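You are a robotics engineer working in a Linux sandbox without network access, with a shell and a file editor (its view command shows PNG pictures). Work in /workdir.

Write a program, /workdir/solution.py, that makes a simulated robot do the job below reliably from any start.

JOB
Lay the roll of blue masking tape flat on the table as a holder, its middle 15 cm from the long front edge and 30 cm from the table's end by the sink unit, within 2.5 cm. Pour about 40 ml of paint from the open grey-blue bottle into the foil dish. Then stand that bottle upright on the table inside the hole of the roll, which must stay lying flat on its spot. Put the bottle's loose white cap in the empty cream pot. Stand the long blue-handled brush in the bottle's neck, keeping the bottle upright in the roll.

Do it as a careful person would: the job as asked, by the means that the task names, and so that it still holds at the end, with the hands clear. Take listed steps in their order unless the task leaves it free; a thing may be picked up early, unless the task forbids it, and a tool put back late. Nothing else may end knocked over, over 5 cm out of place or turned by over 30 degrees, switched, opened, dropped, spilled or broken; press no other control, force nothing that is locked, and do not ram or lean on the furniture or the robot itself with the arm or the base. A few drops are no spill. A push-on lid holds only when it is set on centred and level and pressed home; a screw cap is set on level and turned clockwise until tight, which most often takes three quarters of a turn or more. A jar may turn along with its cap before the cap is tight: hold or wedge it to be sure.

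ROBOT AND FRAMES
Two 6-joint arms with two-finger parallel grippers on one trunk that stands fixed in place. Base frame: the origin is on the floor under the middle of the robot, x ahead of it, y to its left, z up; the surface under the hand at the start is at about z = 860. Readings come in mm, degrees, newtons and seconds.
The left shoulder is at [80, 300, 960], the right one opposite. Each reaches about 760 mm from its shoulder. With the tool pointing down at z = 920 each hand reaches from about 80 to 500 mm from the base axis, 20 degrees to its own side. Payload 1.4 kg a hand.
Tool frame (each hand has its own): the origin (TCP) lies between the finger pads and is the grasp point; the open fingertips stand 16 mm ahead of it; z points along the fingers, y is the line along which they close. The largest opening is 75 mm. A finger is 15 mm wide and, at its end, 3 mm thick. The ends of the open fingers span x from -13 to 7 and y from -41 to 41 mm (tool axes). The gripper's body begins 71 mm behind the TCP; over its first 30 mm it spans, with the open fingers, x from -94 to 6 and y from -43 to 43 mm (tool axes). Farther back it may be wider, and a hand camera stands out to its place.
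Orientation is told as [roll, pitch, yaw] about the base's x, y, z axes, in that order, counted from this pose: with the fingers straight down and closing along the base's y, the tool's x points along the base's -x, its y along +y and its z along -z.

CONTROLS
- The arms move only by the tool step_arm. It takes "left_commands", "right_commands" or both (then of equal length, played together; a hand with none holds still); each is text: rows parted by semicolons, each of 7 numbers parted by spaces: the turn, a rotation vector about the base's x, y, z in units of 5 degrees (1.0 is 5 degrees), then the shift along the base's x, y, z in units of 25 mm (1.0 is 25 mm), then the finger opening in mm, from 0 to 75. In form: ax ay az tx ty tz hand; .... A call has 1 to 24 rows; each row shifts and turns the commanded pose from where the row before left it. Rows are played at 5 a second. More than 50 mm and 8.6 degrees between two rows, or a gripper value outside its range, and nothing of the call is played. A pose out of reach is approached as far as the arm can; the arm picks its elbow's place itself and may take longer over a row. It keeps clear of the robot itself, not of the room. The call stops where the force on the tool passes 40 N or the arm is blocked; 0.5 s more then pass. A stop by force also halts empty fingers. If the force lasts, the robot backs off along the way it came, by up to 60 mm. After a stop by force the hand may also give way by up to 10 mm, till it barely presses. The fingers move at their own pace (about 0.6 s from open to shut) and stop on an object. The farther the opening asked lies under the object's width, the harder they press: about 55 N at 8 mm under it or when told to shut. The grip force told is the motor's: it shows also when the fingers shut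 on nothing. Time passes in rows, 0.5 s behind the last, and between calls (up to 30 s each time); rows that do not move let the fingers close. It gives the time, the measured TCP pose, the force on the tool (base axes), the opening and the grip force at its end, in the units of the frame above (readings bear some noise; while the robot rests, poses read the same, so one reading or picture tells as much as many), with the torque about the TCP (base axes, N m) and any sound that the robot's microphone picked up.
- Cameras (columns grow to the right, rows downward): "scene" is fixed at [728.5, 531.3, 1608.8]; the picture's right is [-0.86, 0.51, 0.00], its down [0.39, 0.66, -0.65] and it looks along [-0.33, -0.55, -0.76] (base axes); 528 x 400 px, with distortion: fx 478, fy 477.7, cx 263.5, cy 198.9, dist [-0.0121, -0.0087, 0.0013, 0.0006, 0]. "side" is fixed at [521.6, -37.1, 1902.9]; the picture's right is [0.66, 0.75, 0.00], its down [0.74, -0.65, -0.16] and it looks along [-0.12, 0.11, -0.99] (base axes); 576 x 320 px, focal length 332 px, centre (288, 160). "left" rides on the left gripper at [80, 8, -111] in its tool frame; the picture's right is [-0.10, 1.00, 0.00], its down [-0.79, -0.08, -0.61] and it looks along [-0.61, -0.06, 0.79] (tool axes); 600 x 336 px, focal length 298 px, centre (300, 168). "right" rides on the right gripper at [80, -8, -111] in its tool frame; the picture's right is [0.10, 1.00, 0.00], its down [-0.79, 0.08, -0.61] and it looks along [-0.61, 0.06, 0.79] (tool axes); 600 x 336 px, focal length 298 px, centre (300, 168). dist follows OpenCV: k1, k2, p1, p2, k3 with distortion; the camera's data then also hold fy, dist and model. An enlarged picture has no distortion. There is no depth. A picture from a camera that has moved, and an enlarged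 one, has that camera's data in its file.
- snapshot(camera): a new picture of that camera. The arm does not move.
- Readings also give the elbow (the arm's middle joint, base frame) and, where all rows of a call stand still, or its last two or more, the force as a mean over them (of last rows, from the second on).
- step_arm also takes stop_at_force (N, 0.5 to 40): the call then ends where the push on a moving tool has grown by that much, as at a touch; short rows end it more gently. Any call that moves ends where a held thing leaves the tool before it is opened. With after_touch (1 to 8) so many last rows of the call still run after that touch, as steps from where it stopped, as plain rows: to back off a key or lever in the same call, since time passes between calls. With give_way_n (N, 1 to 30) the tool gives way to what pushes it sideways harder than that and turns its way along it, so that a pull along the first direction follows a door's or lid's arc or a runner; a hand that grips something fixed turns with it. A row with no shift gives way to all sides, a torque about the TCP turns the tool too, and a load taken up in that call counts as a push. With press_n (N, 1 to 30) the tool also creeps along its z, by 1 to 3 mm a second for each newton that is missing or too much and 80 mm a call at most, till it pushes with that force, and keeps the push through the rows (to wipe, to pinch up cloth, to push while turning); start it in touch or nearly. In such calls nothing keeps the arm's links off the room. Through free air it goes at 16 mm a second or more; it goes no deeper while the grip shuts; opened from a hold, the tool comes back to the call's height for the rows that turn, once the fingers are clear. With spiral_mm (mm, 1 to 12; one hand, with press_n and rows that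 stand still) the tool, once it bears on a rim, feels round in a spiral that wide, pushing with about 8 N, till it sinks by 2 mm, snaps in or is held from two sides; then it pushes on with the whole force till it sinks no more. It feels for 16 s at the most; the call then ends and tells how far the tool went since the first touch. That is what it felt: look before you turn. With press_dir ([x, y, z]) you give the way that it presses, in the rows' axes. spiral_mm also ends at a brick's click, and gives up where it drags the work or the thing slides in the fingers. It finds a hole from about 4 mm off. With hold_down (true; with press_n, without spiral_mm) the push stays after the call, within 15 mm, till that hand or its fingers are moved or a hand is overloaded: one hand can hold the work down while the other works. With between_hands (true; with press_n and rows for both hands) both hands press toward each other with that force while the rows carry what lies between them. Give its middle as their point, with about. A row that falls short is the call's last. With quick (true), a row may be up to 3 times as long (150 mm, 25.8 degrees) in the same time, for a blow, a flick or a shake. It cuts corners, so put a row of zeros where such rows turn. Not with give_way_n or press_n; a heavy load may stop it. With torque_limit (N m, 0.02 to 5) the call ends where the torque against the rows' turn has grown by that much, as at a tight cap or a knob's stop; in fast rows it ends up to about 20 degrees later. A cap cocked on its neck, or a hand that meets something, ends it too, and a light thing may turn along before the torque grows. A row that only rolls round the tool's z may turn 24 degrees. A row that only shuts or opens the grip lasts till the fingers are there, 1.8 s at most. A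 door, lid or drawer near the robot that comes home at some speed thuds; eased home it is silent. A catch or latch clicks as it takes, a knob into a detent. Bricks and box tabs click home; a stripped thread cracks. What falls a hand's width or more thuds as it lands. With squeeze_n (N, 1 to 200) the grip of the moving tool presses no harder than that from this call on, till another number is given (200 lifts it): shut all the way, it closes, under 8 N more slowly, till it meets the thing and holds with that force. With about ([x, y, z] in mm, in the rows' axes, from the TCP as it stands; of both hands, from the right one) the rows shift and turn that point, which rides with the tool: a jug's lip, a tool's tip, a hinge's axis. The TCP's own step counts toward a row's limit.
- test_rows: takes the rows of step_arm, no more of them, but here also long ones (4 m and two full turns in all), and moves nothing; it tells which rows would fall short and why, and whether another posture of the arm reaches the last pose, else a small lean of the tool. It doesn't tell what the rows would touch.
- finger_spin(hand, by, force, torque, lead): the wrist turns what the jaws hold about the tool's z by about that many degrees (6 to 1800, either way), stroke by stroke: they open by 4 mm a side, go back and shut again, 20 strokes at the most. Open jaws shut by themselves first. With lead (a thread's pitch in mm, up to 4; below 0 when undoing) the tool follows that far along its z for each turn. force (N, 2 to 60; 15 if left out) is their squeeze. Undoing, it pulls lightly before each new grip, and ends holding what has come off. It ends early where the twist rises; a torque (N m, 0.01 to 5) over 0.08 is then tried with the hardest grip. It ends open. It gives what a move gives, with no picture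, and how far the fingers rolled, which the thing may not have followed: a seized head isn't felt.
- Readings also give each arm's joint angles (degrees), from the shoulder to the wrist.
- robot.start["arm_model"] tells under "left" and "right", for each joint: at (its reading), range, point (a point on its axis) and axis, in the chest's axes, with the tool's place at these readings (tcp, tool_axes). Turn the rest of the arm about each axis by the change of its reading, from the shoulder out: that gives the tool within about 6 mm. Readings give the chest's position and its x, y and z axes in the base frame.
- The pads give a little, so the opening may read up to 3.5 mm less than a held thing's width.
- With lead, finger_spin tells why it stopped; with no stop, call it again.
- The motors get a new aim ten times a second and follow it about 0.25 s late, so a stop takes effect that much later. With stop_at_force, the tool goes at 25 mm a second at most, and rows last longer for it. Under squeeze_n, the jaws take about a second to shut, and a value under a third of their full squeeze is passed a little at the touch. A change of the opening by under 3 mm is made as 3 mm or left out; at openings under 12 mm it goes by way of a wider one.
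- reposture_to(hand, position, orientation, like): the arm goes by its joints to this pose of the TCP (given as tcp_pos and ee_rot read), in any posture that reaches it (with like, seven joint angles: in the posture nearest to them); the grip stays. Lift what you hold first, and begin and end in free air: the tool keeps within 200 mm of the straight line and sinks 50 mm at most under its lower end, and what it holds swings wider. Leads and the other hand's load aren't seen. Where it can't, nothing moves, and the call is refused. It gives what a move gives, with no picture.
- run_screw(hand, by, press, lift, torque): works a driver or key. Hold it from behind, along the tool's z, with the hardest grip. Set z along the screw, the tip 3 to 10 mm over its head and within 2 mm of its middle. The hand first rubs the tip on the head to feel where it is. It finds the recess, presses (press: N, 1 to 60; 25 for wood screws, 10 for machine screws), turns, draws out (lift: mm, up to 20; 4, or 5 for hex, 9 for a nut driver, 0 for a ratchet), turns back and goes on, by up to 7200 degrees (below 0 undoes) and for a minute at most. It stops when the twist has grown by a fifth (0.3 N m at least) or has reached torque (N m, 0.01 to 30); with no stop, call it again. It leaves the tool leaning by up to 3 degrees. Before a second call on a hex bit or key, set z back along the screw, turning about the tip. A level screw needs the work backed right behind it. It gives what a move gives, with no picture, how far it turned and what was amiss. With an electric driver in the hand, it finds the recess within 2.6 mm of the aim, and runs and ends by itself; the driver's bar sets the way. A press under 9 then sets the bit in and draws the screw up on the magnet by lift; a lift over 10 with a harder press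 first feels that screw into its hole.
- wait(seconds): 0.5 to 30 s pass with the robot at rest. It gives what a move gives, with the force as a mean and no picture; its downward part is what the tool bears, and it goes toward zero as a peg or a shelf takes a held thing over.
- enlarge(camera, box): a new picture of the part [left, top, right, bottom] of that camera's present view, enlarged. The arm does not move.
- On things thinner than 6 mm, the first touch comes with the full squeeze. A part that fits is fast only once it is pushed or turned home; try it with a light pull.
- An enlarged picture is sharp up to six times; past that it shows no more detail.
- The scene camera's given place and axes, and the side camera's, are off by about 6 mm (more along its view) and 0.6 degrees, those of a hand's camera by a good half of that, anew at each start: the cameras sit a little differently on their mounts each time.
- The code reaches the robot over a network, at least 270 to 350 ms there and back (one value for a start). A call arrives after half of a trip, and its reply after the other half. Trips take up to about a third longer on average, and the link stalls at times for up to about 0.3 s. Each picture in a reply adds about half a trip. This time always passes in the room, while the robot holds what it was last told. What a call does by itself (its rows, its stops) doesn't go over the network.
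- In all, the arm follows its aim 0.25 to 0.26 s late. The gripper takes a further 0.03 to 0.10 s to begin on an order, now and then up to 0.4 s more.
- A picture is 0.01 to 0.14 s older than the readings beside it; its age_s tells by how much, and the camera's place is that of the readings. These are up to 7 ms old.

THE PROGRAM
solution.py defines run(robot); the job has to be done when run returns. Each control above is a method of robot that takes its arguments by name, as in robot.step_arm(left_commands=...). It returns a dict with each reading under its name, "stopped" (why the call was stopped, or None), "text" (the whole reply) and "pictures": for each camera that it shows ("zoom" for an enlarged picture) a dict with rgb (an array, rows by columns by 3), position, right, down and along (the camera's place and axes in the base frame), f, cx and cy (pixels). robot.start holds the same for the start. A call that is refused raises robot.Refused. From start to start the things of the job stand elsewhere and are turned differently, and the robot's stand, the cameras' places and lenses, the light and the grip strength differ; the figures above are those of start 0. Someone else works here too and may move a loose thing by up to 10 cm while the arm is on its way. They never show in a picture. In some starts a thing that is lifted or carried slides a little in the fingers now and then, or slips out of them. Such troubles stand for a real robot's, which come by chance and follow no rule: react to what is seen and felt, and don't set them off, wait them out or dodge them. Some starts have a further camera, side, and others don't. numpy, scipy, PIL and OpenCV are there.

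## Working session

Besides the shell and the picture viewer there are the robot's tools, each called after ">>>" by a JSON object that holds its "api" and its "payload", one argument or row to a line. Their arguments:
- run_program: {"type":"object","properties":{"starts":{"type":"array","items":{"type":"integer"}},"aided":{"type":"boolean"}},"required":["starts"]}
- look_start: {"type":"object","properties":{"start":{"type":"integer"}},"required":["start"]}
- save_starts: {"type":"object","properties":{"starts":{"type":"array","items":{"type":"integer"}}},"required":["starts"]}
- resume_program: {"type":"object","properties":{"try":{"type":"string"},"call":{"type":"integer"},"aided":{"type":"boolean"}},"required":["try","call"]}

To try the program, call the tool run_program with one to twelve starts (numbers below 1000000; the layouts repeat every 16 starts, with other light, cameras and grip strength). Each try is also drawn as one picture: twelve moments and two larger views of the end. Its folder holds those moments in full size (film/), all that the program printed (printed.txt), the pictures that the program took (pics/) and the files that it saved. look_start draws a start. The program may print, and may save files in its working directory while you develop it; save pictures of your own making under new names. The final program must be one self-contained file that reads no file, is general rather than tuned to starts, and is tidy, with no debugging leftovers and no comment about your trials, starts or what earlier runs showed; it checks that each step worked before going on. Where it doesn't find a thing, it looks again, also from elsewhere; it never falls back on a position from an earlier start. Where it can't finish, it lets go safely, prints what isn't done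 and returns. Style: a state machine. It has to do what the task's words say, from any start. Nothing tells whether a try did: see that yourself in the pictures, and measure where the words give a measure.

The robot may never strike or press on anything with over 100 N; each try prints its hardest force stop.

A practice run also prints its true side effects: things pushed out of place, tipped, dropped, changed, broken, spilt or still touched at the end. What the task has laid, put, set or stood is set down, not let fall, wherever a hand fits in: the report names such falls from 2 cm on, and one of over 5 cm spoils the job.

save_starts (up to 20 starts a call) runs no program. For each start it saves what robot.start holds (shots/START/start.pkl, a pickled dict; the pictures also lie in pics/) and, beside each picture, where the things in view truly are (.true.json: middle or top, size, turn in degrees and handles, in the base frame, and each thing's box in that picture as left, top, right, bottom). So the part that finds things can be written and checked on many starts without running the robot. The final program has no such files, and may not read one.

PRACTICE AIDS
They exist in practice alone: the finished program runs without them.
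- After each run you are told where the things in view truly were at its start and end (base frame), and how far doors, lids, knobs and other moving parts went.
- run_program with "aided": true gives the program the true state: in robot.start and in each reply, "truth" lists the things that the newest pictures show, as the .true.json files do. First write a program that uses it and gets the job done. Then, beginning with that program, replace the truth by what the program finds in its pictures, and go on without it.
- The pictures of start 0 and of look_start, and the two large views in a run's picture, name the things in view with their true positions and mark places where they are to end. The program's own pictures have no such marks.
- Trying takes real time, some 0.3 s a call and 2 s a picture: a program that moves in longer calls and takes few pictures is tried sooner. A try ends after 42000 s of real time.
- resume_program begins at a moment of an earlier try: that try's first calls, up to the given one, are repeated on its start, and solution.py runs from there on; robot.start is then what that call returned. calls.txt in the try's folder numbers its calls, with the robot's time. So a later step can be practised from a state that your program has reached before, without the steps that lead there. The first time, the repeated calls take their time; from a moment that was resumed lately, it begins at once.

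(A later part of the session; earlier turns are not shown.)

```bash
cd /workdir/dev; wc -l parts/*; cat parts/10_geometry.py parts/20_belief.py
```

```text
  126 parts/10_geometry.py
   94 parts/20_belief.py
   88 parts/30_kinematics.py
  213 parts/40_things.py
  286 parts/50_vision.py
  131 parts/55_arm.py
  143 parts/60_scene.py
 1081 total
"""Lay out a tape roll, pour paint, stand the bottle in the roll, put its cap away and stand a brush in it.

The hand cameras find each thing by fitting its outline.  Every fit also feeds one Kalman filter that
learns how far the arms and their cameras truly are from their readings, so that all moves are planned
in true places.  The job itself is the state machine `Job` at the end of this file.

Units: millimetres, degrees, seconds, millilitres.  Poses are 4 x 4 matrices, often stacked.
"""
import itertools
from dataclasses import dataclass, field
from functools import cached_property
from operator import itemgetter

import cv2
import numpy as np
from scipy.ndimage import maximum_filter1d
from scipy.spatial.transform import Rotation

# ----------------------------------------------------------------------------------------------------
# Geometry
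# ----------------------------------------------------------------------------------------------------

X, Y, Z = np.eye(3)


def length(v):
    return np.linalg.norm(v, axis=-1)


def unit(v):
    return v / (length(v)[..., None] + 1e-12)


def vector(x, y, z):
    return np.stack(np.broadcast_arrays(x, y, z), -1).astype(float)


def heading(degrees):
    return vector(np.cos(np.radians(degrees)), np.sin(np.radians(degrees)), 0)


def bearing(v):
    return np.degrees(np.arctan2(v[..., 1], v[..., 0]))


def wrap(degrees):
    return (degrees + 180) % 360 - 180


def ramp(value, low, high):
    return np.clip((value - low) / (high - low), 0, 1)


def grid(*axes):
    """Every combination of the axes' values, as one flat array for each axis."""
    return [a.ravel().astype(float) for a in np.meshgrid(*axes, indexing="ij")]


def pose(rotation=np.eye(3), position=np.zeros(3)):
    stack = np.broadcast_shapes(np.shape(rotation)[:-2], np.shape(position)[:-1])
    result = np.zeros(stack + (4, 4))
    result[..., :3, :3], result[..., :3, 3], result[..., 3, 3] = rotation, position, 1
    return result


def shift(position):
    return pose(position=position)


def turn(axis, degrees):
    rotvec = axis * np.radians(degrees)[..., None]
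    return pose(Rotation.from_rotvec(rotvec.reshape(-1, 3)).as_matrix().reshape(rotvec.shape + (3,)))


def origin(frame):
    return frame[..., :3, 3]


def axis_of(frame, index):
    return frame[..., :3, index]


def inverse(frame):
    back = np.swapaxes(frame[..., :3, :3], -1, -2)
    return pose(back, -(back @ frame[..., :3, 3:])[..., 0])


def place(frame, points):
    """Points of a frame (or of each of a stack of frames) in the frame's parent."""
    return points @ np.swapaxes(frame[..., :3, :3], -1, -2) + frame[..., None, :3, 3]


def twist(xi):
    """The pose of a rotation vector (degrees) and a shift."""
    return shift(xi[..., 3:]) @ turn(xi[..., :3], 1.0)


def untwist(frame):
    return np.concatenate([Rotation.from_matrix(frame[..., :3, :3]).as_rotvec(degrees=True), origin(frame)], -1)


def twists_in(frame, axes, pivots):
    """Columns of what one degree about each axis through its pivot does to a frame, in that frame."""
    motion = np.radians(np.cross(axes, origin(frame) - pivots))
    return np.hstack([axes @ frame[:3, :3], motion @ frame[:3, :3]]).T


def adjoint(source, frame):
    """Turns a twist of the frame `source` into the twist that it gives `frame`."""
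    axes = source[:3, :3].T
    return np.hstack([twists_in(frame, axes, origin(source)), np.vstack([np.zeros((3, 3)), (axes @ frame[:3, :3]).T])])


def blend(first, last, fractions):
    """Poses on the straight way between two poses."""
    return first @ twist(untwist(inverse(first) @ last) * np.asarray(fractions)[:, None])


TOOL_DOWN = pose(np.diag([-1.0, 1.0, -1.0]))


def tool_pose(position, azimuth, tilt, roll=0.0):
    """A tool that leans by `tilt` from straight down toward `azimuth` and is rolled about its fingers."""
    return shift(position) @ turn(Z, azimuth) @ turn(-Y, tilt) @ TOOL_DOWN @ turn(Z, roll)


# ----------------------------------------------------------------------------------------------------
# What is believed about the robot and the things
# ----------------------------------------------------------------------------------------------------

TABLE_HEIGHT = 860.0


class Belief:
    """A Kalman filter over named blocks of small errors."""

    def __init__(self):
        self.mean, self.covariance, self.slots = np.zeros(0), np.zeros((0, 0)), {}

    def __getitem__(self, name):
        return self.mean[self.slots[name]]

    def reset(self, name, sigma):
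        if name not in self.slots:
            self.slots[name] = slice(len(self.mean), len(self.mean) + len(sigma))
            self.mean = np.pad(self.mean, (0, len(sigma)))
            self.covariance = np.pad(self.covariance, (0, len(sigma)))
        self.fade(name, sigma, 0.0)

    def fade(self, name, sigma, kept):
        """Keeps only a share of what is known of a block."""
        slot = self.slots[name]
        self.mean[slot] *= kept
        self.covariance[slot] *= kept
        self.covariance[:, slot] *= kept
        self.loosen(name, np.sqrt(1 - kept ** 2) * np.asarray(sigma))

    def loosen(self, name, sigma):
        self.covariance[self.slots[name], self.slots[name]] += np.diag(np.square(sigma, dtype=float))

    def jacobian(self, blocks):
        result = np.zeros((6, len(self.mean)))
        for name, columns in blocks.items():
            result[:, self.slots[name]] = columns
        return result

    def update(self, jacobian, spread, found, information):
        """Takes in a twist `found` under the prior `spread` by a fit with that much information."""
        link = self.covariance @ jacobian.T
        self.mean += link @ np.linalg.solve(spread, found)
        self.covariance -= link @ information @ np.linalg.solve(np.eye(6) + spread @ information, link.T)
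        self.covariance = (self.covariance + self.covariance.T) / 2


class TableTop:
    """The level plane that resting things stand on."""

    def __init__(self, belief):
        self.belief = belief
        belief.reset("height", [2.0])

    @property
    def height(self):
        return TABLE_HEIGHT + self.belief["height"][0]

    def pose(self):
        return shift(self.height * Z)

    def errors(self, frame):
        return {"height": adjoint(np.eye(4), frame)[:, 5:]}


class Body:
    """A frame that rides on a carrier (the table top or a hand) and is known up to a twist."""

    def __init__(self, belief, name, shape=None):
        self.belief, self.name, self.shape, self.carrier, self.offset = belief, name, shape, None, None

    @property
    def known(self):
        return self.carrier is not None

    @property
    def middle(self):
        return place(self.pose(), self.shape.height / 2 * Z[None])[0]

    def attach(self, carrier, offset, sigma):
        self.carrier, self.offset = carrier, offset
        self.belief.reset(self.name, sigma)

    def local(self):
        return self.offset @ twist(self.belief[self.name])

    def pose(self):
        return self.carrier.pose() @ self.local()

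    def errors(self, frame):
        return {**self.carrier.errors(frame), self.name: adjoint(self.pose(), frame)}
```

```bash
cd /workdir/dev; cat parts/30_kinematics.py parts/55_arm.py
```

```text
# ----------------------------------------------------------------------------------------------------
# The build of an arm
# ----------------------------------------------------------------------------------------------------

JOINT_LIMITS = np.array([[-148, 148], [-88, 118], [2, 175], [-88, 88], [2, 178], [-118, 118]], float)
SHOULDER_OFFSET, UPPER_ARM, FOREARM, FOREARM_BEND, WRIST_LINK = 20.0, 264.0, 252.3, -13.75, 73.9
WRIST_TO_TCP = np.array([44.0, 0.0, 166.4])

# Cuts across a finger from its tip back: tool z, lowest and highest tool x, thickness.
FINGER_CUTS = np.array([[16, -4, 4, 3], [0, -10, 5, 4.5], [-11, -18, 5, 7], [-36, -38, 6, 15],
                        [-52, -58, 7, 21.5], [-71, -94, 7, 23]], float)
FINGERTIP = FINGER_CUTS[0, 0]


class Chain:
    """Closed-form kinematics: a turning base, three parallel joints and a two-joint wrist."""

    def __init__(self, root):
        self.root = np.array(root, float)

    def forward(self, q):
        """The tool's pose, and a point on each joint's axis with that axis, for stacks of joint angles."""
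        out = heading(q[..., 0])
        side = np.cross(Z, out)

        def link(pitch):
            return np.sin(np.radians(pitch))[..., None] * out + np.cos(np.radians(pitch))[..., None] * Z

        pitch = q[..., 1] + q[..., 2] + q[..., 3]
        shoulder = self.root + SHOULDER_OFFSET * out
        elbow = shoulder + UPPER_ARM * link(q[..., 1])
        knuckle = elbow + FOREARM * link(q[..., 1] + q[..., 2] + FOREARM_BEND)
        wrist = knuckle + WRIST_LINK * link(pitch)
        hinge = link(pitch + 90)
        straight = pose(np.stack([hinge, side, link(pitch)], -1), wrist)
        tool = straight @ turn(X, q[..., 4] - 90) @ turn(Z, q[..., 5]) @ shift(WRIST_TO_TCP)
        points = np.stack([self.root + 0 * out, shoulder, elbow, knuckle, wrist, wrist], -2)
        axes = np.stack([Z + 0 * out, side, side, side, hinge, axis_of(tool, 2)], -2)
        return tool, points, axes

    def tool(self, q):
        return self.forward(q)[0]

    def joints(self, tool):
        """Joint angles for stacks of tool poses; a pose out of reach gives an elbow past its limit."""
        wrist = origin(tool) - tool[..., :3, :3] @ WRIST_TO_TCP - self.root
        base = bearing(wrist)
        out, ahead = heading(base), axis_of(tool, 2)
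        swing = np.degrees(np.arcsin(np.clip(-np.sum(ahead * np.cross(Z, out), -1), -1, 1)))
        pitch = (np.arctan2(np.sum(ahead * out, -1), ahead[..., 2]) + 1) % (2 * np.pi) - 1
        hinge = np.cos(pitch)[..., None] * out - np.sin(pitch)[..., None] * Z
        roll = np.degrees(np.arctan2(-np.sum(hinge * axis_of(tool, 1), -1), np.sum(hinge * axis_of(tool, 0), -1)))
        far = length(wrist[..., :2]) - SHOULDER_OFFSET - WRIST_LINK * np.sin(pitch)
        high = wrist[..., 2] - WRIST_LINK * np.cos(pitch)
        cosine = (far ** 2 + high ** 2 - UPPER_ARM ** 2 - FOREARM ** 2) / (2 * UPPER_ARM * FOREARM)
        bend = np.arccos(np.clip(cosine, -1, 1))
        upper = np.degrees(np.arctan2(far, high) - np.arctan2(FOREARM * np.sin(bend), UPPER_ARM + FOREARM * np.cos(bend)))
        elbow = np.degrees(bend) - FOREARM_BEND
        knuckle = np.degrees(pitch) - upper - elbow
        return np.stack([base, upper, np.where(cosine < 1, elbow, 0.0), knuckle, swing + 90, roll], -1)

    @staticmethod
    def margin(q):
        """Degrees that are left to the nearest joint limit or to a stretched elbow."""
        to_limit = np.minimum(q - JOINT_LIMITS[:, 0], JOINT_LIMITS[:, 1] - q).min(-1)
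        return np.minimum(to_limit, (q[..., 2] + FOREARM_BEND - 8) / 3)


def finger_corners(gap, cuts=FINGER_CUTS):
    """Corners of both fingers in the tool frame, by finger, cut and corner."""
    return np.array([[[(x, side * (gap / 2 + y), z) for x in (low, high) for y in (0, thick)]
                      for z, low, high, thick in cuts] for side in (-1, 1)])


def hand_balls(gap, camera):
    """Balls (x, y, z, radius, may touch) in the tool frame that outline the fingers, the palm and the camera."""
    heights = np.r_[16:-40:-8, -48:-72:-11]
    cuts = np.stack([np.interp(-heights, -FINGER_CUTS[:, 0], column) for column in FINGER_CUTS.T], -1)
    corners = finger_corners(gap, cuts)
    fingers = np.concatenate([corners, (corners[:, :, :2] + corners[:, :, 2:]) / 2], 2).reshape(-1, 3)
    half = max(gap / 2 + 10, 32)
    palm = vector(*grid(np.linspace(-80, -7, 4), np.linspace(-half, half, 5), [-86]))
    stalk = np.linspace([10, 0, -125], camera, 4)[:-1]
    parts = [(fingers, 0.5, 1), (palm, 16, 0), (stalk, 10, 0), (camera[None], 22, 0),
             (vector(-WRIST_TO_TCP[0], 0, [-125, -145]), 42, 0)]
    return np.vstack([np.c_[points, np.tile(rest, (len(points), 1))] for points, *rest in parts])


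# ----------------------------------------------------------------------------------------------------
# Moving an arm
# ----------------------------------------------------------------------------------------------------

OFFSET_SIGMA = np.array([1.0, 1.0, 1.1, 1.5, 1.6, 2.8])
PLAY_SIGMA = np.array([0.2, 0.2, 0.2, 0.25, 0.25, 0.3])
STIFFNESS = np.array([80.0, 80.0, 80.0, 10.0, 10.0, 10.0])     # N m a radian
FRICTION = np.array([0.3, 0.5, 0.65, 0.45, 0.2, 0.35])         # degrees that a joint trails its command
MOUNT_SIGMA = [0.35, 0.35, 0.35, 2.0, 2.0, 3.8]


def read_pose(reply, side):
    rotation = Rotation.from_euler("xyz", reply[f"{side}_ee_rot"], degrees=True).as_matrix()
    return pose(rotation, np.array(reply[f"{side}_tcp_pos"])) @ TOOL_DOWN


class Arm:
    def __init__(self, robot, side, belief):
        self.robot, self.side, self.belief = robot, side, belief
        self.chain = Chain([60, 300 if side == "left" else -300, 960])
        self.note(robot.start)
        self.command, self.opening = self.chain.tool(self.q), self.gap
        self.aim = self.play_at = self.q
        self.lead, self.trim = np.zeros(6), np.zeros(6)
        self.load, self.mass = None, 0.0
        belief.reset(f"{side} offsets", OFFSET_SIGMA)
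        belief.reset(f"{side} play", PLAY_SIGMA)
        self.camera = Body(belief, f"{side} camera")
        mount = inverse(read_pose(robot.start, side)) @ camera_pose(robot.start["pictures"][side])
        self.camera.attach(self, mount, MOUNT_SIGMA)

    def note(self, reply):
        self.q = self.chain.joints(read_pose(reply, self.side))
        self.gap = reply[f"{self.side}_finger_gap"]

    def true_joints(self, q=None):
        return (self.q if q is None else q) + self.belief[f"{self.side} offsets"] + self.belief[f"{self.side} play"]

    def pose(self, q=None):
        return self.chain.tool(self.true_joints(q))

    def errors(self, frame, q=None):
        _, points, axes = self.chain.forward(self.true_joints(q))
        columns = twists_in(frame, axes, points)
        return {f"{self.side} offsets": columns, f"{self.side} play": columns}

    def fade_play(self, q):
        """What is known of the joints' play holds only near the posture that it was seen in."""
        self.belief.fade(f"{self.side} play", PLAY_SIGMA, np.exp(-np.abs(q - self.play_at).max() / 20))
        self.play_at = q

    def balls(self, q, gap=None, load=True):
        """Balls (x, y, z, radius, may touch) around the arm and its load, for stacks of true joint angles."""
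        tool, joints, _ = self.chain.forward(q)
        hand = hand_balls(self.gap if gap is None else gap, origin(self.camera.offset))
        if load and self.load:
            held = self.load.shape.balls()
            hand = np.vstack([hand, np.c_[place(self.load.local(), held[:, :3]), held[:, 3], np.ones(len(held))]])
        shares = np.linspace(0, 1, 6)[:, None]
        forearm = joints[..., 2:3, :] * (1 - shares) + joints[..., 3:4, :] * shares
        centres = np.concatenate([place(tool, hand[:, :3]), forearm, joints[..., 4:5, :]], -2)
        rest = np.vstack([hand[:, 3:], np.tile([45.0, 0], (7, 1))])
        return np.concatenate([centres, np.broadcast_to(rest, centres.shape[:-1] + (2,))], -1)

    def sag(self, q):
        """Degrees by which each joint gives way to a kilogram at the middle of the load."""
        tool, points, axes = self.chain.forward(q)
        middle = place(tool @ self.load.local(), self.load.shape.height / 2 * Z[None]) if self.load else points
        return np.degrees(-9.81e-3 * np.cross(axes, middle - points)[..., 2] / STIFFNESS)

    def send(self, commands, gap=None, **options):
        """Plays one row for each of some commanded joint postures."""
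        self.opening = self.opening if gap is None else gap
        poses = np.concatenate([self.command[None], self.chain.tool(commands)])
        turns = Rotation.from_matrix(poses[1:, :3, :3] @ np.swapaxes(poses[:-1, :3, :3], 1, 2)).as_rotvec(degrees=True)
        rows = np.c_[turns / 5, np.diff(origin(poses), axis=0) / 25, np.full(len(turns), self.opening)]
        text = ";".join(" ".join(f"{value:.4f}" for value in row) for row in rows)
        reply = self.robot.step_arm(**{f"{self.side}_commands": text}, **options)
        self.note(reply)
        self.command = poses[-1]
        return reply

    def drive(self, path, gap=None, hold=0, masses=None, **options):
        """Follows true joint angles row by row, leading the soft joints by their friction and their sag."""
        path = np.vstack([path] + [path[-1]] * hold)
        aims = path - self.true_joints(np.zeros(6))
        masses = np.full(len(aims), self.mass) if masses is None else np.r_[masses, [masses[-1]] * hold]
        leads = []
        for step in np.diff(np.vstack([self.aim, aims]), axis=0):
            self.lead = np.clip(self.lead + 6 * step, -FRICTION, FRICTION)
            leads.append(self.lead)
        self.aim, self.mass = aims[-1], masses[-1]
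        self.trim = self.trim * np.exp(-np.abs(aims[-1] - aims[0]).max() / 40)
        return self.send(aims + leads + self.trim - masses[:, None] * self.sag(path), gap, **options)

    def move(self, path, speed=30.0, gap=None, hold=0):
        """Goes along a polyline of true joint angles, easing in and out; `speed` is in mm a row."""
        path = np.vstack([self.true_joints(self.aim), path])
        fine = np.vstack([np.linspace(a, b, 8, endpoint=False) for a, b in itertools.pairwise(path)] + [path[-1]])
        tools = self.chain.tool(fine)
        steps = untwist(inverse(tools[:-1]) @ tools[1:])
        rows = np.r_[0, np.cumsum(np.maximum(length(steps[:, 3:]), 6 * length(steps[:, :3])) / speed + 1e-9)]
        calls = int(rows[-1] // 16) + 1
        shares = np.linspace(0, 1, int(1.25 * rows[-1] / calls) + 3)[1:]
        shares = shares - 0.22 * np.sin(2 * np.pi * shares) / (2 * np.pi)
        for call in range(calls):
            along = (call + shares) * rows[-1] / calls
            self.drive(np.stack([np.interp(along, rows, joint) for joint in fine.T], -1), gap,
                       hold if call == calls - 1 else 0)

    def line(self, goal, speed=15.0, gap=None, hold=0):
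        """Takes the tool straight to a true pose."""
        self.move(self.chain.joints(blend(self.pose(self.aim), goal, np.linspace(0, 1, 9)[1:])), speed, gap, hold)

    def miss(self):
        """How far the tool, and a point as far out as the tip of its load, are from where they should be."""
        points = np.array([0 * Z, origin(self.load.local() @ shift(self.load.shape.height * Z)) if self.load else -40 * Z])
        return length(place(self.chain.tool(self.aim), points) - place(self.chain.tool(self.q), points)).max()

    def settle(self, tolerance=1.5, tries=4):
        """Pushes each joint through its friction until the readings are where they should be."""
        for _ in range(tries):
            if self.miss() < tolerance:
                break
            error = self.aim - self.q
            lead = np.where(np.abs(error) > 0.06, np.sign(error) * FRICTION, self.lead)
            self.trim = self.trim + np.where(lead * self.lead > 0, error, error / 2) * (np.abs(error) > 0.06)
            self.lead = lead
            self.drive(self.true_joints(self.aim)[None], hold=1)
```

```bash
cd /workdir/dev; cat parts/40_things.py parts/60_scene.py
```

```text
# ----------------------------------------------------------------------------------------------------
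# The things of the job, each a solid of revolution about its own z
# ----------------------------------------------------------------------------------------------------

BLUE, NAVY, CREAM, PALE, TEAL, ORANGE, GRAIN = range(7)
OUTWARD, UPWARD, INWARD = 0, 90, 180


@dataclass
class Shape:
    """Radii and heights of what can be seen of a thing.  A facing is an angle from OUTWARD to INWARD."""
    profile: list                                # (radius, z) along the outer wall
    rings: list                                  # circular edges: (radius, z, facings of the faces beside it)
    patches: list                                # (colour cue, weight, radius, z, facing)
    solids: list                                 # bounding tubes: (inner radius, outer radius, bottom, top)
    halo: tuple                                  # (colour cue, weight) of what lies just around the thing
    floor: tuple = (0.3, 0.3, 0.006)             # least error of a fit: degrees, mm, share of the distance
    ribs: list = field(default_factory=list)     # fluted walls: (radius, z, facing)
    lying: bool = False

    @property
    def height(self):
        return self.profile[-1][1]

    @property
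    def radius(self):
        return max(radius for radius, _ in self.profile)

    @property
    def size(self):
        return np.hypot(self.height, 2 * self.radius)

    def template(self, eye, step):
        return Template(self, eye, step)

    def distance(self, points):
        """Signed distance of points, in the thing's frame, from its bounding tubes."""
        r, z = length(points[..., :2]), points[..., 2]
        result = np.full(r.shape, np.inf)
        for inner, outer, bottom, top in self.solids:
            beside = np.maximum(r - outer, inner - r) if inner else r - outer
            beyond = np.maximum(z - top, bottom - z)
            gap = np.hypot(np.maximum(beside, 0), np.maximum(beyond, 0)) + np.minimum(np.maximum(beside, beyond), 0)
            result = np.minimum(result, gap)
        return result

    def covers(self, points, eye, behind=False, margin=1.5):
        """Whether the thing lies on the sight line before (or also behind) each point."""
        ray = unit(points - eye)
        nearest = np.sum((self.height / 2 * Z - eye) * ray, -1)
        steps = nearest[:, None] + np.linspace(-0.5, 0.5, 41) * self.size
        hit = self.distance(eye + steps[..., None] * ray[:, None]) < margin
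        return np.any(hit & (behind | (steps < length(points - eye)[:, None] - 3)), -1)

    def balls(self):
        """Balls (x, y, z, radius) that fill the bounding tubes."""
        result = []
        for inner, outer, bottom, top in self.solids:
            radius = min((outer - inner) / (2 if inner else 1), (top - bottom) / 2)
            around = heading(np.arange(0, 360, 20)) * (outer - radius) if outer > radius else np.zeros((1, 3))
            for z in np.linspace(bottom + radius, top - radius, 1 + int((top - bottom) / max(radius, 10))):
                result.append(np.c_[around + z * Z, np.full(len(around), radius)])
        return np.vstack(result)


SHAPES = {
    "tape": Shape(
        profile=[(55.3, 0), (55.3, 24.5)],
        rings=[(55.3, 24.5, (OUTWARD, UPWARD)), (41, 24.5, (UPWARD,)), (38, 24.5, (UPWARD,)), (55.3, 0, (OUTWARD,))],
        patches=[(BLUE, 0.7, 48, 24.5, UPWARD), (BLUE, 0.3, 55.3, 12, OUTWARD), (BLUE, -0.5, 33, 24.5, UPWARD)],
        solids=[(38, 55.3, 0, 24.5)], halo=(BLUE, -0.5)),
    "bottle": Shape(
        profile=[(25.3, 4), (25.3, 110), (24, 119), (20, 127), (11.5, 133), (11.5, 146)],
        rings=[(11.5, 146, (OUTWARD, UPWARD)), (25.3, 79.5, (OUTWARD,)), (25.3, 77.3, (OUTWARD,)),
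               (25.3, 16.3, (OUTWARD,)), (25.3, 12.5, (OUTWARD,))],
        patches=[(TEAL, 0.2, 23, 121, 25), (TEAL, 0.15, 11.5, 140, OUTWARD), (BLUE, 0.25, 25.3, 84, OUTWARD),
                 (BLUE, -0.25, 25.3, 71, OUTWARD), (ORANGE, 0.2, 25.3, 78.4, OUTWARD),
                 (ORANGE, 0.2, 25.3, 14.4, OUTWARD), (PALE, -0.3, 25.3, 90, OUTWARD)],
        solids=[(0, 25.5, 0, 126), (0, 11.5, 120, 146)], halo=(TEAL, -0.2)),
    "dish": Shape(
        profile=[(42.5, 0), (60.5, 24)],
        rings=[(60.5, 24, (UPWARD,))],
        patches=[(GRAIN, 0.5, 51, 12, 143), (GRAIN, 0.5, 58, 24, UPWARD), (BLUE, -0.3, 57, 23, UPWARD),
                 (CREAM, -0.3, 57, 23, UPWARD)],
        ribs=[(48, 8, 143), (53, 15, 143)],
        solids=[(0, 61, 0, 24)], halo=(GRAIN, -0.8), floor=(2.0, 1.5, 0.04)),
    "cap": Shape(
        profile=[(15, 0), (15, 17)],
        rings=[(15, 17, (OUTWARD, UPWARD)), (15, 0, (OUTWARD,))],
        patches=[(PALE, 0.5, 11, 17, UPWARD), (PALE, 0.2, 4, 17, UPWARD), (PALE, 0.3, 15, 9, OUTWARD)],
        solids=[(0, 15.3, 0, 17)], halo=(PALE, -0.9), floor=(2.0, 0.4, 0.025)),
    "pot": Shape(
        profile=[(28.5, 0), (33.4, 60)],
        rings=[(33.4, 60, (OUTWARD, UPWARD)), (28.5, 0, (OUTWARD,))],
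        patches=[(CREAM, 0.25, 29.5, 12, OUTWARD), (CREAM, 0.25, 32, 45, OUTWARD), (CREAM, 0.3, 28, 60, UPWARD),
                 (CREAM, 0.2, 12, 60, UPWARD)],
        solids=[(0, 33.4, 0, 60)], halo=(CREAM, -0.6), floor=(0.7, 0.4, 0.015)),
    "brush": Shape(
        profile=[(1.7, 0), (3.2, 55), (4.2, 110), (4.5, 135), (3.5, 166), (2.8, 196), (3.2, 205), (0.8, 225)],
        rings=[(1.0, 0, (OUTWARD,)), (3.3, 166, (OUTWARD,)), (0.5, 225, (OUTWARD,))],
        patches=[(cue, weight / 16, 0, z, OUTWARD) for z in range(8, 166, 10) for cue, weight in ((BLUE, 1), (NAVY, -1))]
        + [(BLUE, -0.1, 0, z, OUTWARD) for z in (-16, -8, 174, 182, 190)],
        solids=[(0, 4, 0, 225)], halo=(BLUE, -0.8), floor=(0.3, 0.5, 0.02), lying=True),
}

HANDLE_LENGTH = 166.0
END_FOR_END = shift(HANDLE_LENGTH * Z) @ turn(X, 180.0)     # turns the brush round about its handle's middle


class Template:
    """The edges and colour samples that a shape shows to an eye, in the shape's frame."""

    def __init__(self, shape, eye, step):
        self.eye, self.step = eye, step
        edges = [] if shape.ribs else self.flanks(shape)
        for radius, z, facings in shape.rings:
            points, outward = self.circle(radius, z, facings, 0.12, step)
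            edges.append((points, np.cross(Z, outward)))
        self.points, self.tangents = (np.vstack(part) for part in zip(*edges))
        ribs = [(np.zeros((0, 3)), np.zeros((0, 3)))]
        for radius, z, facing in shape.ribs:
            points, outward = self.circle(radius, z, (facing,), 0.4, 2 * step)
            ribs.append((points, np.cos(np.radians(facing)) * Z - np.sin(np.radians(facing)) * outward))
        self.rib_points, self.rib_tangents = (np.vstack(part) for part in zip(*ribs))

        samples = [(cue, weight, self.circle(radius, z, (facing,), 0.25, max(step, radius / 3))[0])
                   for cue, weight, radius, z, facing in shape.patches]
        every = max(1, len(self.points) // 40)
        aside = 6 * unit(np.cross(self.tangents, self.points - eye))[::every]
        around = np.vstack([self.points[::every] + aside, self.points[::every] - aside])
        samples.append((*shape.halo, around[~shape.covers(around, eye, behind=True, margin=2.5)]))
        self.spots = np.vstack([points for _, _, points in samples])
        self.cues = np.concatenate([np.full(len(points), cue) for cue, _, points in samples])
        self.weights = np.concatenate([np.full(len(points), w / max(len(points), 1)) for _, w, points in samples])

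    def circle(self, radius, z, facings, steepness, step):
        """The points of a circle where one of the faces is turned to the eye, and their outward directions."""
        if radius == 0:
            return z * Z[None], X[None]
        count = int(np.clip(2 * np.pi * radius / step, 8, 120))
        outward = heading(bearing(self.eye) + np.arange(count) * 360 / count)
        points = radius * outward + z * Z
        sight = unit(self.eye - points)
        shown = np.any([np.sum((np.cos(a) * outward + np.sin(a) * Z) * sight, -1) > steepness
                        for a in np.radians(facings)], 0)
        return points[shown], outward[shown]

    def flanks(self, shape):
        """The two lines on each piece of the profile where the sight grazes it."""
        edges = []
        for (r0, z0), (r1, z1) in itertools.pairwise(shape.profile):
            cosine = (r0 + (r1 - r0) * (self.eye[2] - z0) / (z1 - z0)) / max(length(self.eye[:2]), 1)
            if abs(cosine) < 0.85:
                for side in (-1, 1):
                    outward = heading(bearing(self.eye) + side * np.degrees(np.arccos(cosine)))
                    low, high = r0 * outward + z0 * Z, r1 * outward + z1 * Z
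                    count = int(np.clip(length(np.cross(high - low, unit(self.eye - low))) / self.step, 1, 30))
                    shares = (np.arange(count)[:, None] + 0.5) / count
                    edges.append((low + shares * (high - low), np.tile(unit(high - low), (count, 1))))
        return edges


class Wire:
    """A shape that is nothing but some fixed lines; it is its own template."""
    height, ribs = 0.0, ()
    rib_points = rib_tangents = spots = np.zeros((0, 3))
    cues, weights = np.zeros(0, int), np.zeros(0)

    def __init__(self, lines, floor):
        self.points = np.vstack(lines)
        self.tangents = np.vstack([unit(np.gradient(line, axis=0)) for line in lines])
        self.floor = floor

    def template(self, eye, step):
        return self


def finger_wire(gap):
    """The outer and the inner outline of both open fingers, as the hand's camera sees them."""
    z = np.arange(15, -30, -2.5)
    outer = np.interp(-z, [-15, 0, 6, 12, 36], [3.1, 5.8, 6.9, 8.3, 18.3])
    inner = np.interp(-z, [-15, -13, -6, 0, 12, 28], [-0.1, -0.8, -0.9, -1.2, -1.3, -0.8])
    back = np.interp(-z, [-16, -10, 0, 11, 36], [2, -6, -12, -19, -38])
    return Wire([vector(x, side * (gap / 2 + y), z) for side in (-1, 1) for x, y in ((5, outer), (back, inner))],
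                (0.5, 0.3, 0.006))


FRONT_EDGE = vector(1.5, np.arange(-25, -1000, -12), 0)
END_EDGE = vector(np.arange(25, 300, 8), -1.5, 0)
TABLE_WIRE = Wire([FRONT_EDGE, END_EDGE], (0.3, 2.0, 0.01))


class Thing(Body):
    """One of the things of the job."""

    def resting_pose(self, spot, yaw=0.0):
        """The pose, from the table top, of the thing at rest with its middle over a spot."""
        over = shift(spot * [1, 1, 0]) @ turn(Z, yaw)
        if self.shape.lying:
            return over @ shift(self.shape.radius * Z) @ turn(Y, 90.0) @ shift(-self.shape.height / 2 * Z)
        return over

    def rest(self, top, offset, sigma):
        """Notes that the thing rests on the table, within about `sigma` of a pose."""
        if self.shape.lying:
            self.attach(top, offset, [min(sigma, 5), 0.4, 0, 0.6, sigma, sigma])
        else:
            self.attach(top, offset, [0, 0, 0, sigma, sigma, 0])

    def distance(self, points):
        return self.shape.distance(place(inverse(self.pose()), points.reshape(-1, 3))).reshape(points.shape[:-1])


# ----------------------------------------------------------------------------------------------------
# Finding and following the things and the table's corner
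# ----------------------------------------------------------------------------------------------------

FOUND, CONFIRMED = 0.45, 0.33      # least quality of a fit that finds a thing anew, and of one where it is expected
ROUGH = np.diag(np.square([2.0, 2.0, 2.0, 5.0, 5.0, 5.0]))
REACH = 740.0


class Scene:
    def __init__(self, belief, arms):
        self.belief, self.arms = belief, arms
        self.top = TableTop(belief)
        self.things = {name: Thing(belief, name, shape) for name, shape in SHAPES.items()}
        self.corner = Body(belief, "corner", TABLE_WIRE)     # x runs in from the front edge, y out over the sink end
        spots = vector(*grid(np.arange(250, 800, 4), np.arange(-700, 700, 4)), 0)
        self.spots = spots[np.min([length((spots - arm.chain.root)[:, :2]) for arm in arms], 0) < REACH]

    def others(self, *things):
        return [thing for thing in self.things.values() if thing.known and thing not in things]

    def visibility(self, view, thing=None):
        """A test of which points a view shows, past the other things and the other arm."""
        eye = origin(view.pose())
        blockers = [(other.shape, inverse(other.pose())) for other in self.others(thing)]
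        balls = np.vstack([arm.balls(arm.true_joints(), load=False) for arm in self.arms if arm is not view.arm])

        def visible(points):
            result = shadowed(points, eye, balls, 3)
            for shape, back in blockers:
                local, local_eye = place(back, points), place(back, eye[None])[0]
                near = length(np.cross(unit(local - local_eye), shape.height / 2 * Z - local_eye)) < shape.size / 2 + 2
                if near.any():
                    result[near] |= shape.covers(local[near], local_eye)
            return view.shows(points) & ~result

        return visible

    def prior(self, view, body):
        """How the belief's errors move a body in a view, and the spread that they and the fit's own give."""
        view.arm.fade_play(view.q)
        frame, middle, floor = body.pose(), body.middle, body.shape.floor
        jacobian = self.belief.jacobian(body.errors(frame)) - self.belief.jacobian(view.errors(frame))
        sight = middle - origin(view.pose())
        facing = shift(middle) @ turn(Z, bearing(sight)) @ turn(Y, np.degrees(np.arccos(unit(sight)[2])))
        root = adjoint(facing, frame) * [floor[0], floor[0], floor[0] / 2, floor[1], floor[1], floor[2] * length(sight)]
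        return jacobian, jacobian @ self.belief.covariance @ jacobian.T + root @ root.T

    def follow(self, view, body, search=None, visible=None):
        """Fits a body where it is expected, and takes the fit in if it is a good one."""
        jacobian, spread = self.prior(view, body)
        fit = Fit(view, body.shape, body.pose(), spread, visible or self.visibility(view, body))
        fit.run(spread if search is None else search)
        fit.good = fit.quality > CONFIRMED and fit.twist @ np.linalg.solve(spread, fit.twist) < 30
        if fit.good:
            self.belief.update(jacobian, spread, fit.twist, fit.information)
        return fit

    def check_mount(self, view):
        """Learns from the open fingers in a picture how the camera sits on the hand."""
        fingers = Body(self.belief, "fingers", finger_wire(view.arm.gap))
        fingers.attach(view.arm, np.eye(4), np.zeros(6))
        return self.follow(view, fingers, visible=lambda points: view.shows(points, past_fingers=False))

    def find_corner(self, views):
        """Finds the table's front edge and its sink end as the lines on its top that the views agree on."""
        def support(frames, line):
            """By frame, the mean edge agreement along a line; the frames' last index steps across the line."""
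            total, count = 0, 0
            for view in views:
                seen = view.shows(place(frames.reshape(-1, 4, 4), line).reshape(-1, 3)).reshape(frames.shape[:-2] + (-1,))
                layer = view.layer(1)
                pixels, normals = view.edge_pixels(inverse(view.pose()) @ frames, line, unit(line[-1] - line[0]))
                total = total + maximum_filter1d(np.sum(layer.agreement(layer.outlines, pixels, normals) * seen, -1), 5)
                count = count + maximum_filter1d(seen.sum(-1), 5)
            return total / (count + 20)

        inner = min(thing.middle[0] for thing in self.others())
        yaws, steps = np.arange(-6, 6.1, 0.75)[:, None], np.arange(0, 400, 2.0)
        frames = self.top.pose() @ shift(vector(inner + 30 - steps, 0, 0)) @ turn(Z, yaws) @ shift(400 * Y)
        scores = support(frames, FRONT_EDGE[:65])
        front = frames[np.unravel_index(scores.argmax(), scores.shape)]
        inner = max(place(inverse(front), thing.middle[None])[0, 1] for thing in self.others())
        frames = front @ shift((inner + 1.5 * steps[:, None]) * Y)
        end_scores = support(frames, END_EDGE)
        if min(scores.max(), end_scores.max()) > 0.3:
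            corner = inverse(self.top.pose()) @ frames[end_scores.argmax()]
            self.corner.attach(self.top, corner, [0, 0, 0.6, 5, 5, 0])
            for view in views:
                self.follow(view, self.corner)
        return scores, end_scores

    def appraise(self, view, thing, guess):
        """The quality and the resting pose of a thing's fit near a guess, whatever is believed of it."""
        fit = Fit(view, thing.shape, self.top.pose() @ guess, 4 * ROUGH, self.visibility(view, thing)).run(ROUGH)
        eye, axis = origin(view.pose()), np.array([0 * Z, thing.shape.height * Z])
        ends, heights = place(fit.pose, axis), place(self.top.pose() @ guess, axis)[:, 2:]
        ends = eye + (ends - eye) * (heights - eye[2]) / (ends[:, 2:] - eye[2])
        return fit.quality, thing.resting_pose(ends.mean(0), bearing(ends[1] - ends[0]))

    def candidates(self, view, thing, near=None):
        """(quality, resting pose) of the places in a view that look like a thing, the best first."""
        spots = self.spots if near is None else self.spots[length((self.spots - near)[:, :2]) < 180]
        result = []
        for guess in likely_poses(view, thing, self.top, spots, 4):
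            ways = [guess, guess @ END_FOR_END] if thing.shape.lying else [guess]
            result.append(max((self.appraise(view, thing, way) for way in ways), key=itemgetter(0)))
        return sorted(result, key=itemgetter(0), reverse=True)

    def adopt(self, view, thing, offset):
        thing.rest(self.top, offset, 25.0)
        return self.follow(view, thing, ROUGH)

    def discover(self, view, thing):
        """Searches a view for a thing that is not where it was."""
        found = self.candidates(view, thing, thing.middle if thing.known else None)
        return bool(found) and found[0][0] > FOUND and self.adopt(view, thing, found[0][1]).good

    def survey(self, views):
        """Finds the things that are not known yet, each where most views agree, and fits all in every view."""
        for thing in self.things.values():
            found = [] if thing.known else [(quality, offset, view) for view in views
                                            for quality, offset in self.candidates(view, thing)]
            if found:
                middles = place(np.array([offset for _, offset, _ in found]), thing.shape.height / 2 * Z[None])[:, 0]
                qualities = np.array([quality for quality, _, _ in found])
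                support = (length(middles[:, None] - middles) < 45) @ qualities ** 3 + qualities
                quality, offset, view = found[np.argmax(support * (qualities > FOUND))]
                if quality > FOUND:
                    self.adopt(view, thing, offset)
        for view in views:
            for thing in self.others():
                self.follow(view, thing)


def shadowed(points, eye, balls, margin):
    """Whether a ball lies on the sight line before each point."""
    ray, to_balls = unit(points - eye), balls[:, :3] - eye
    along = ray @ to_balls.T
    aside = np.sum(to_balls ** 2, 1) - along ** 2
    return np.any((aside < (balls[:, 3] + margin) ** 2) & (along > 0) & (along < length(points - eye)[:, None]), 1)
```

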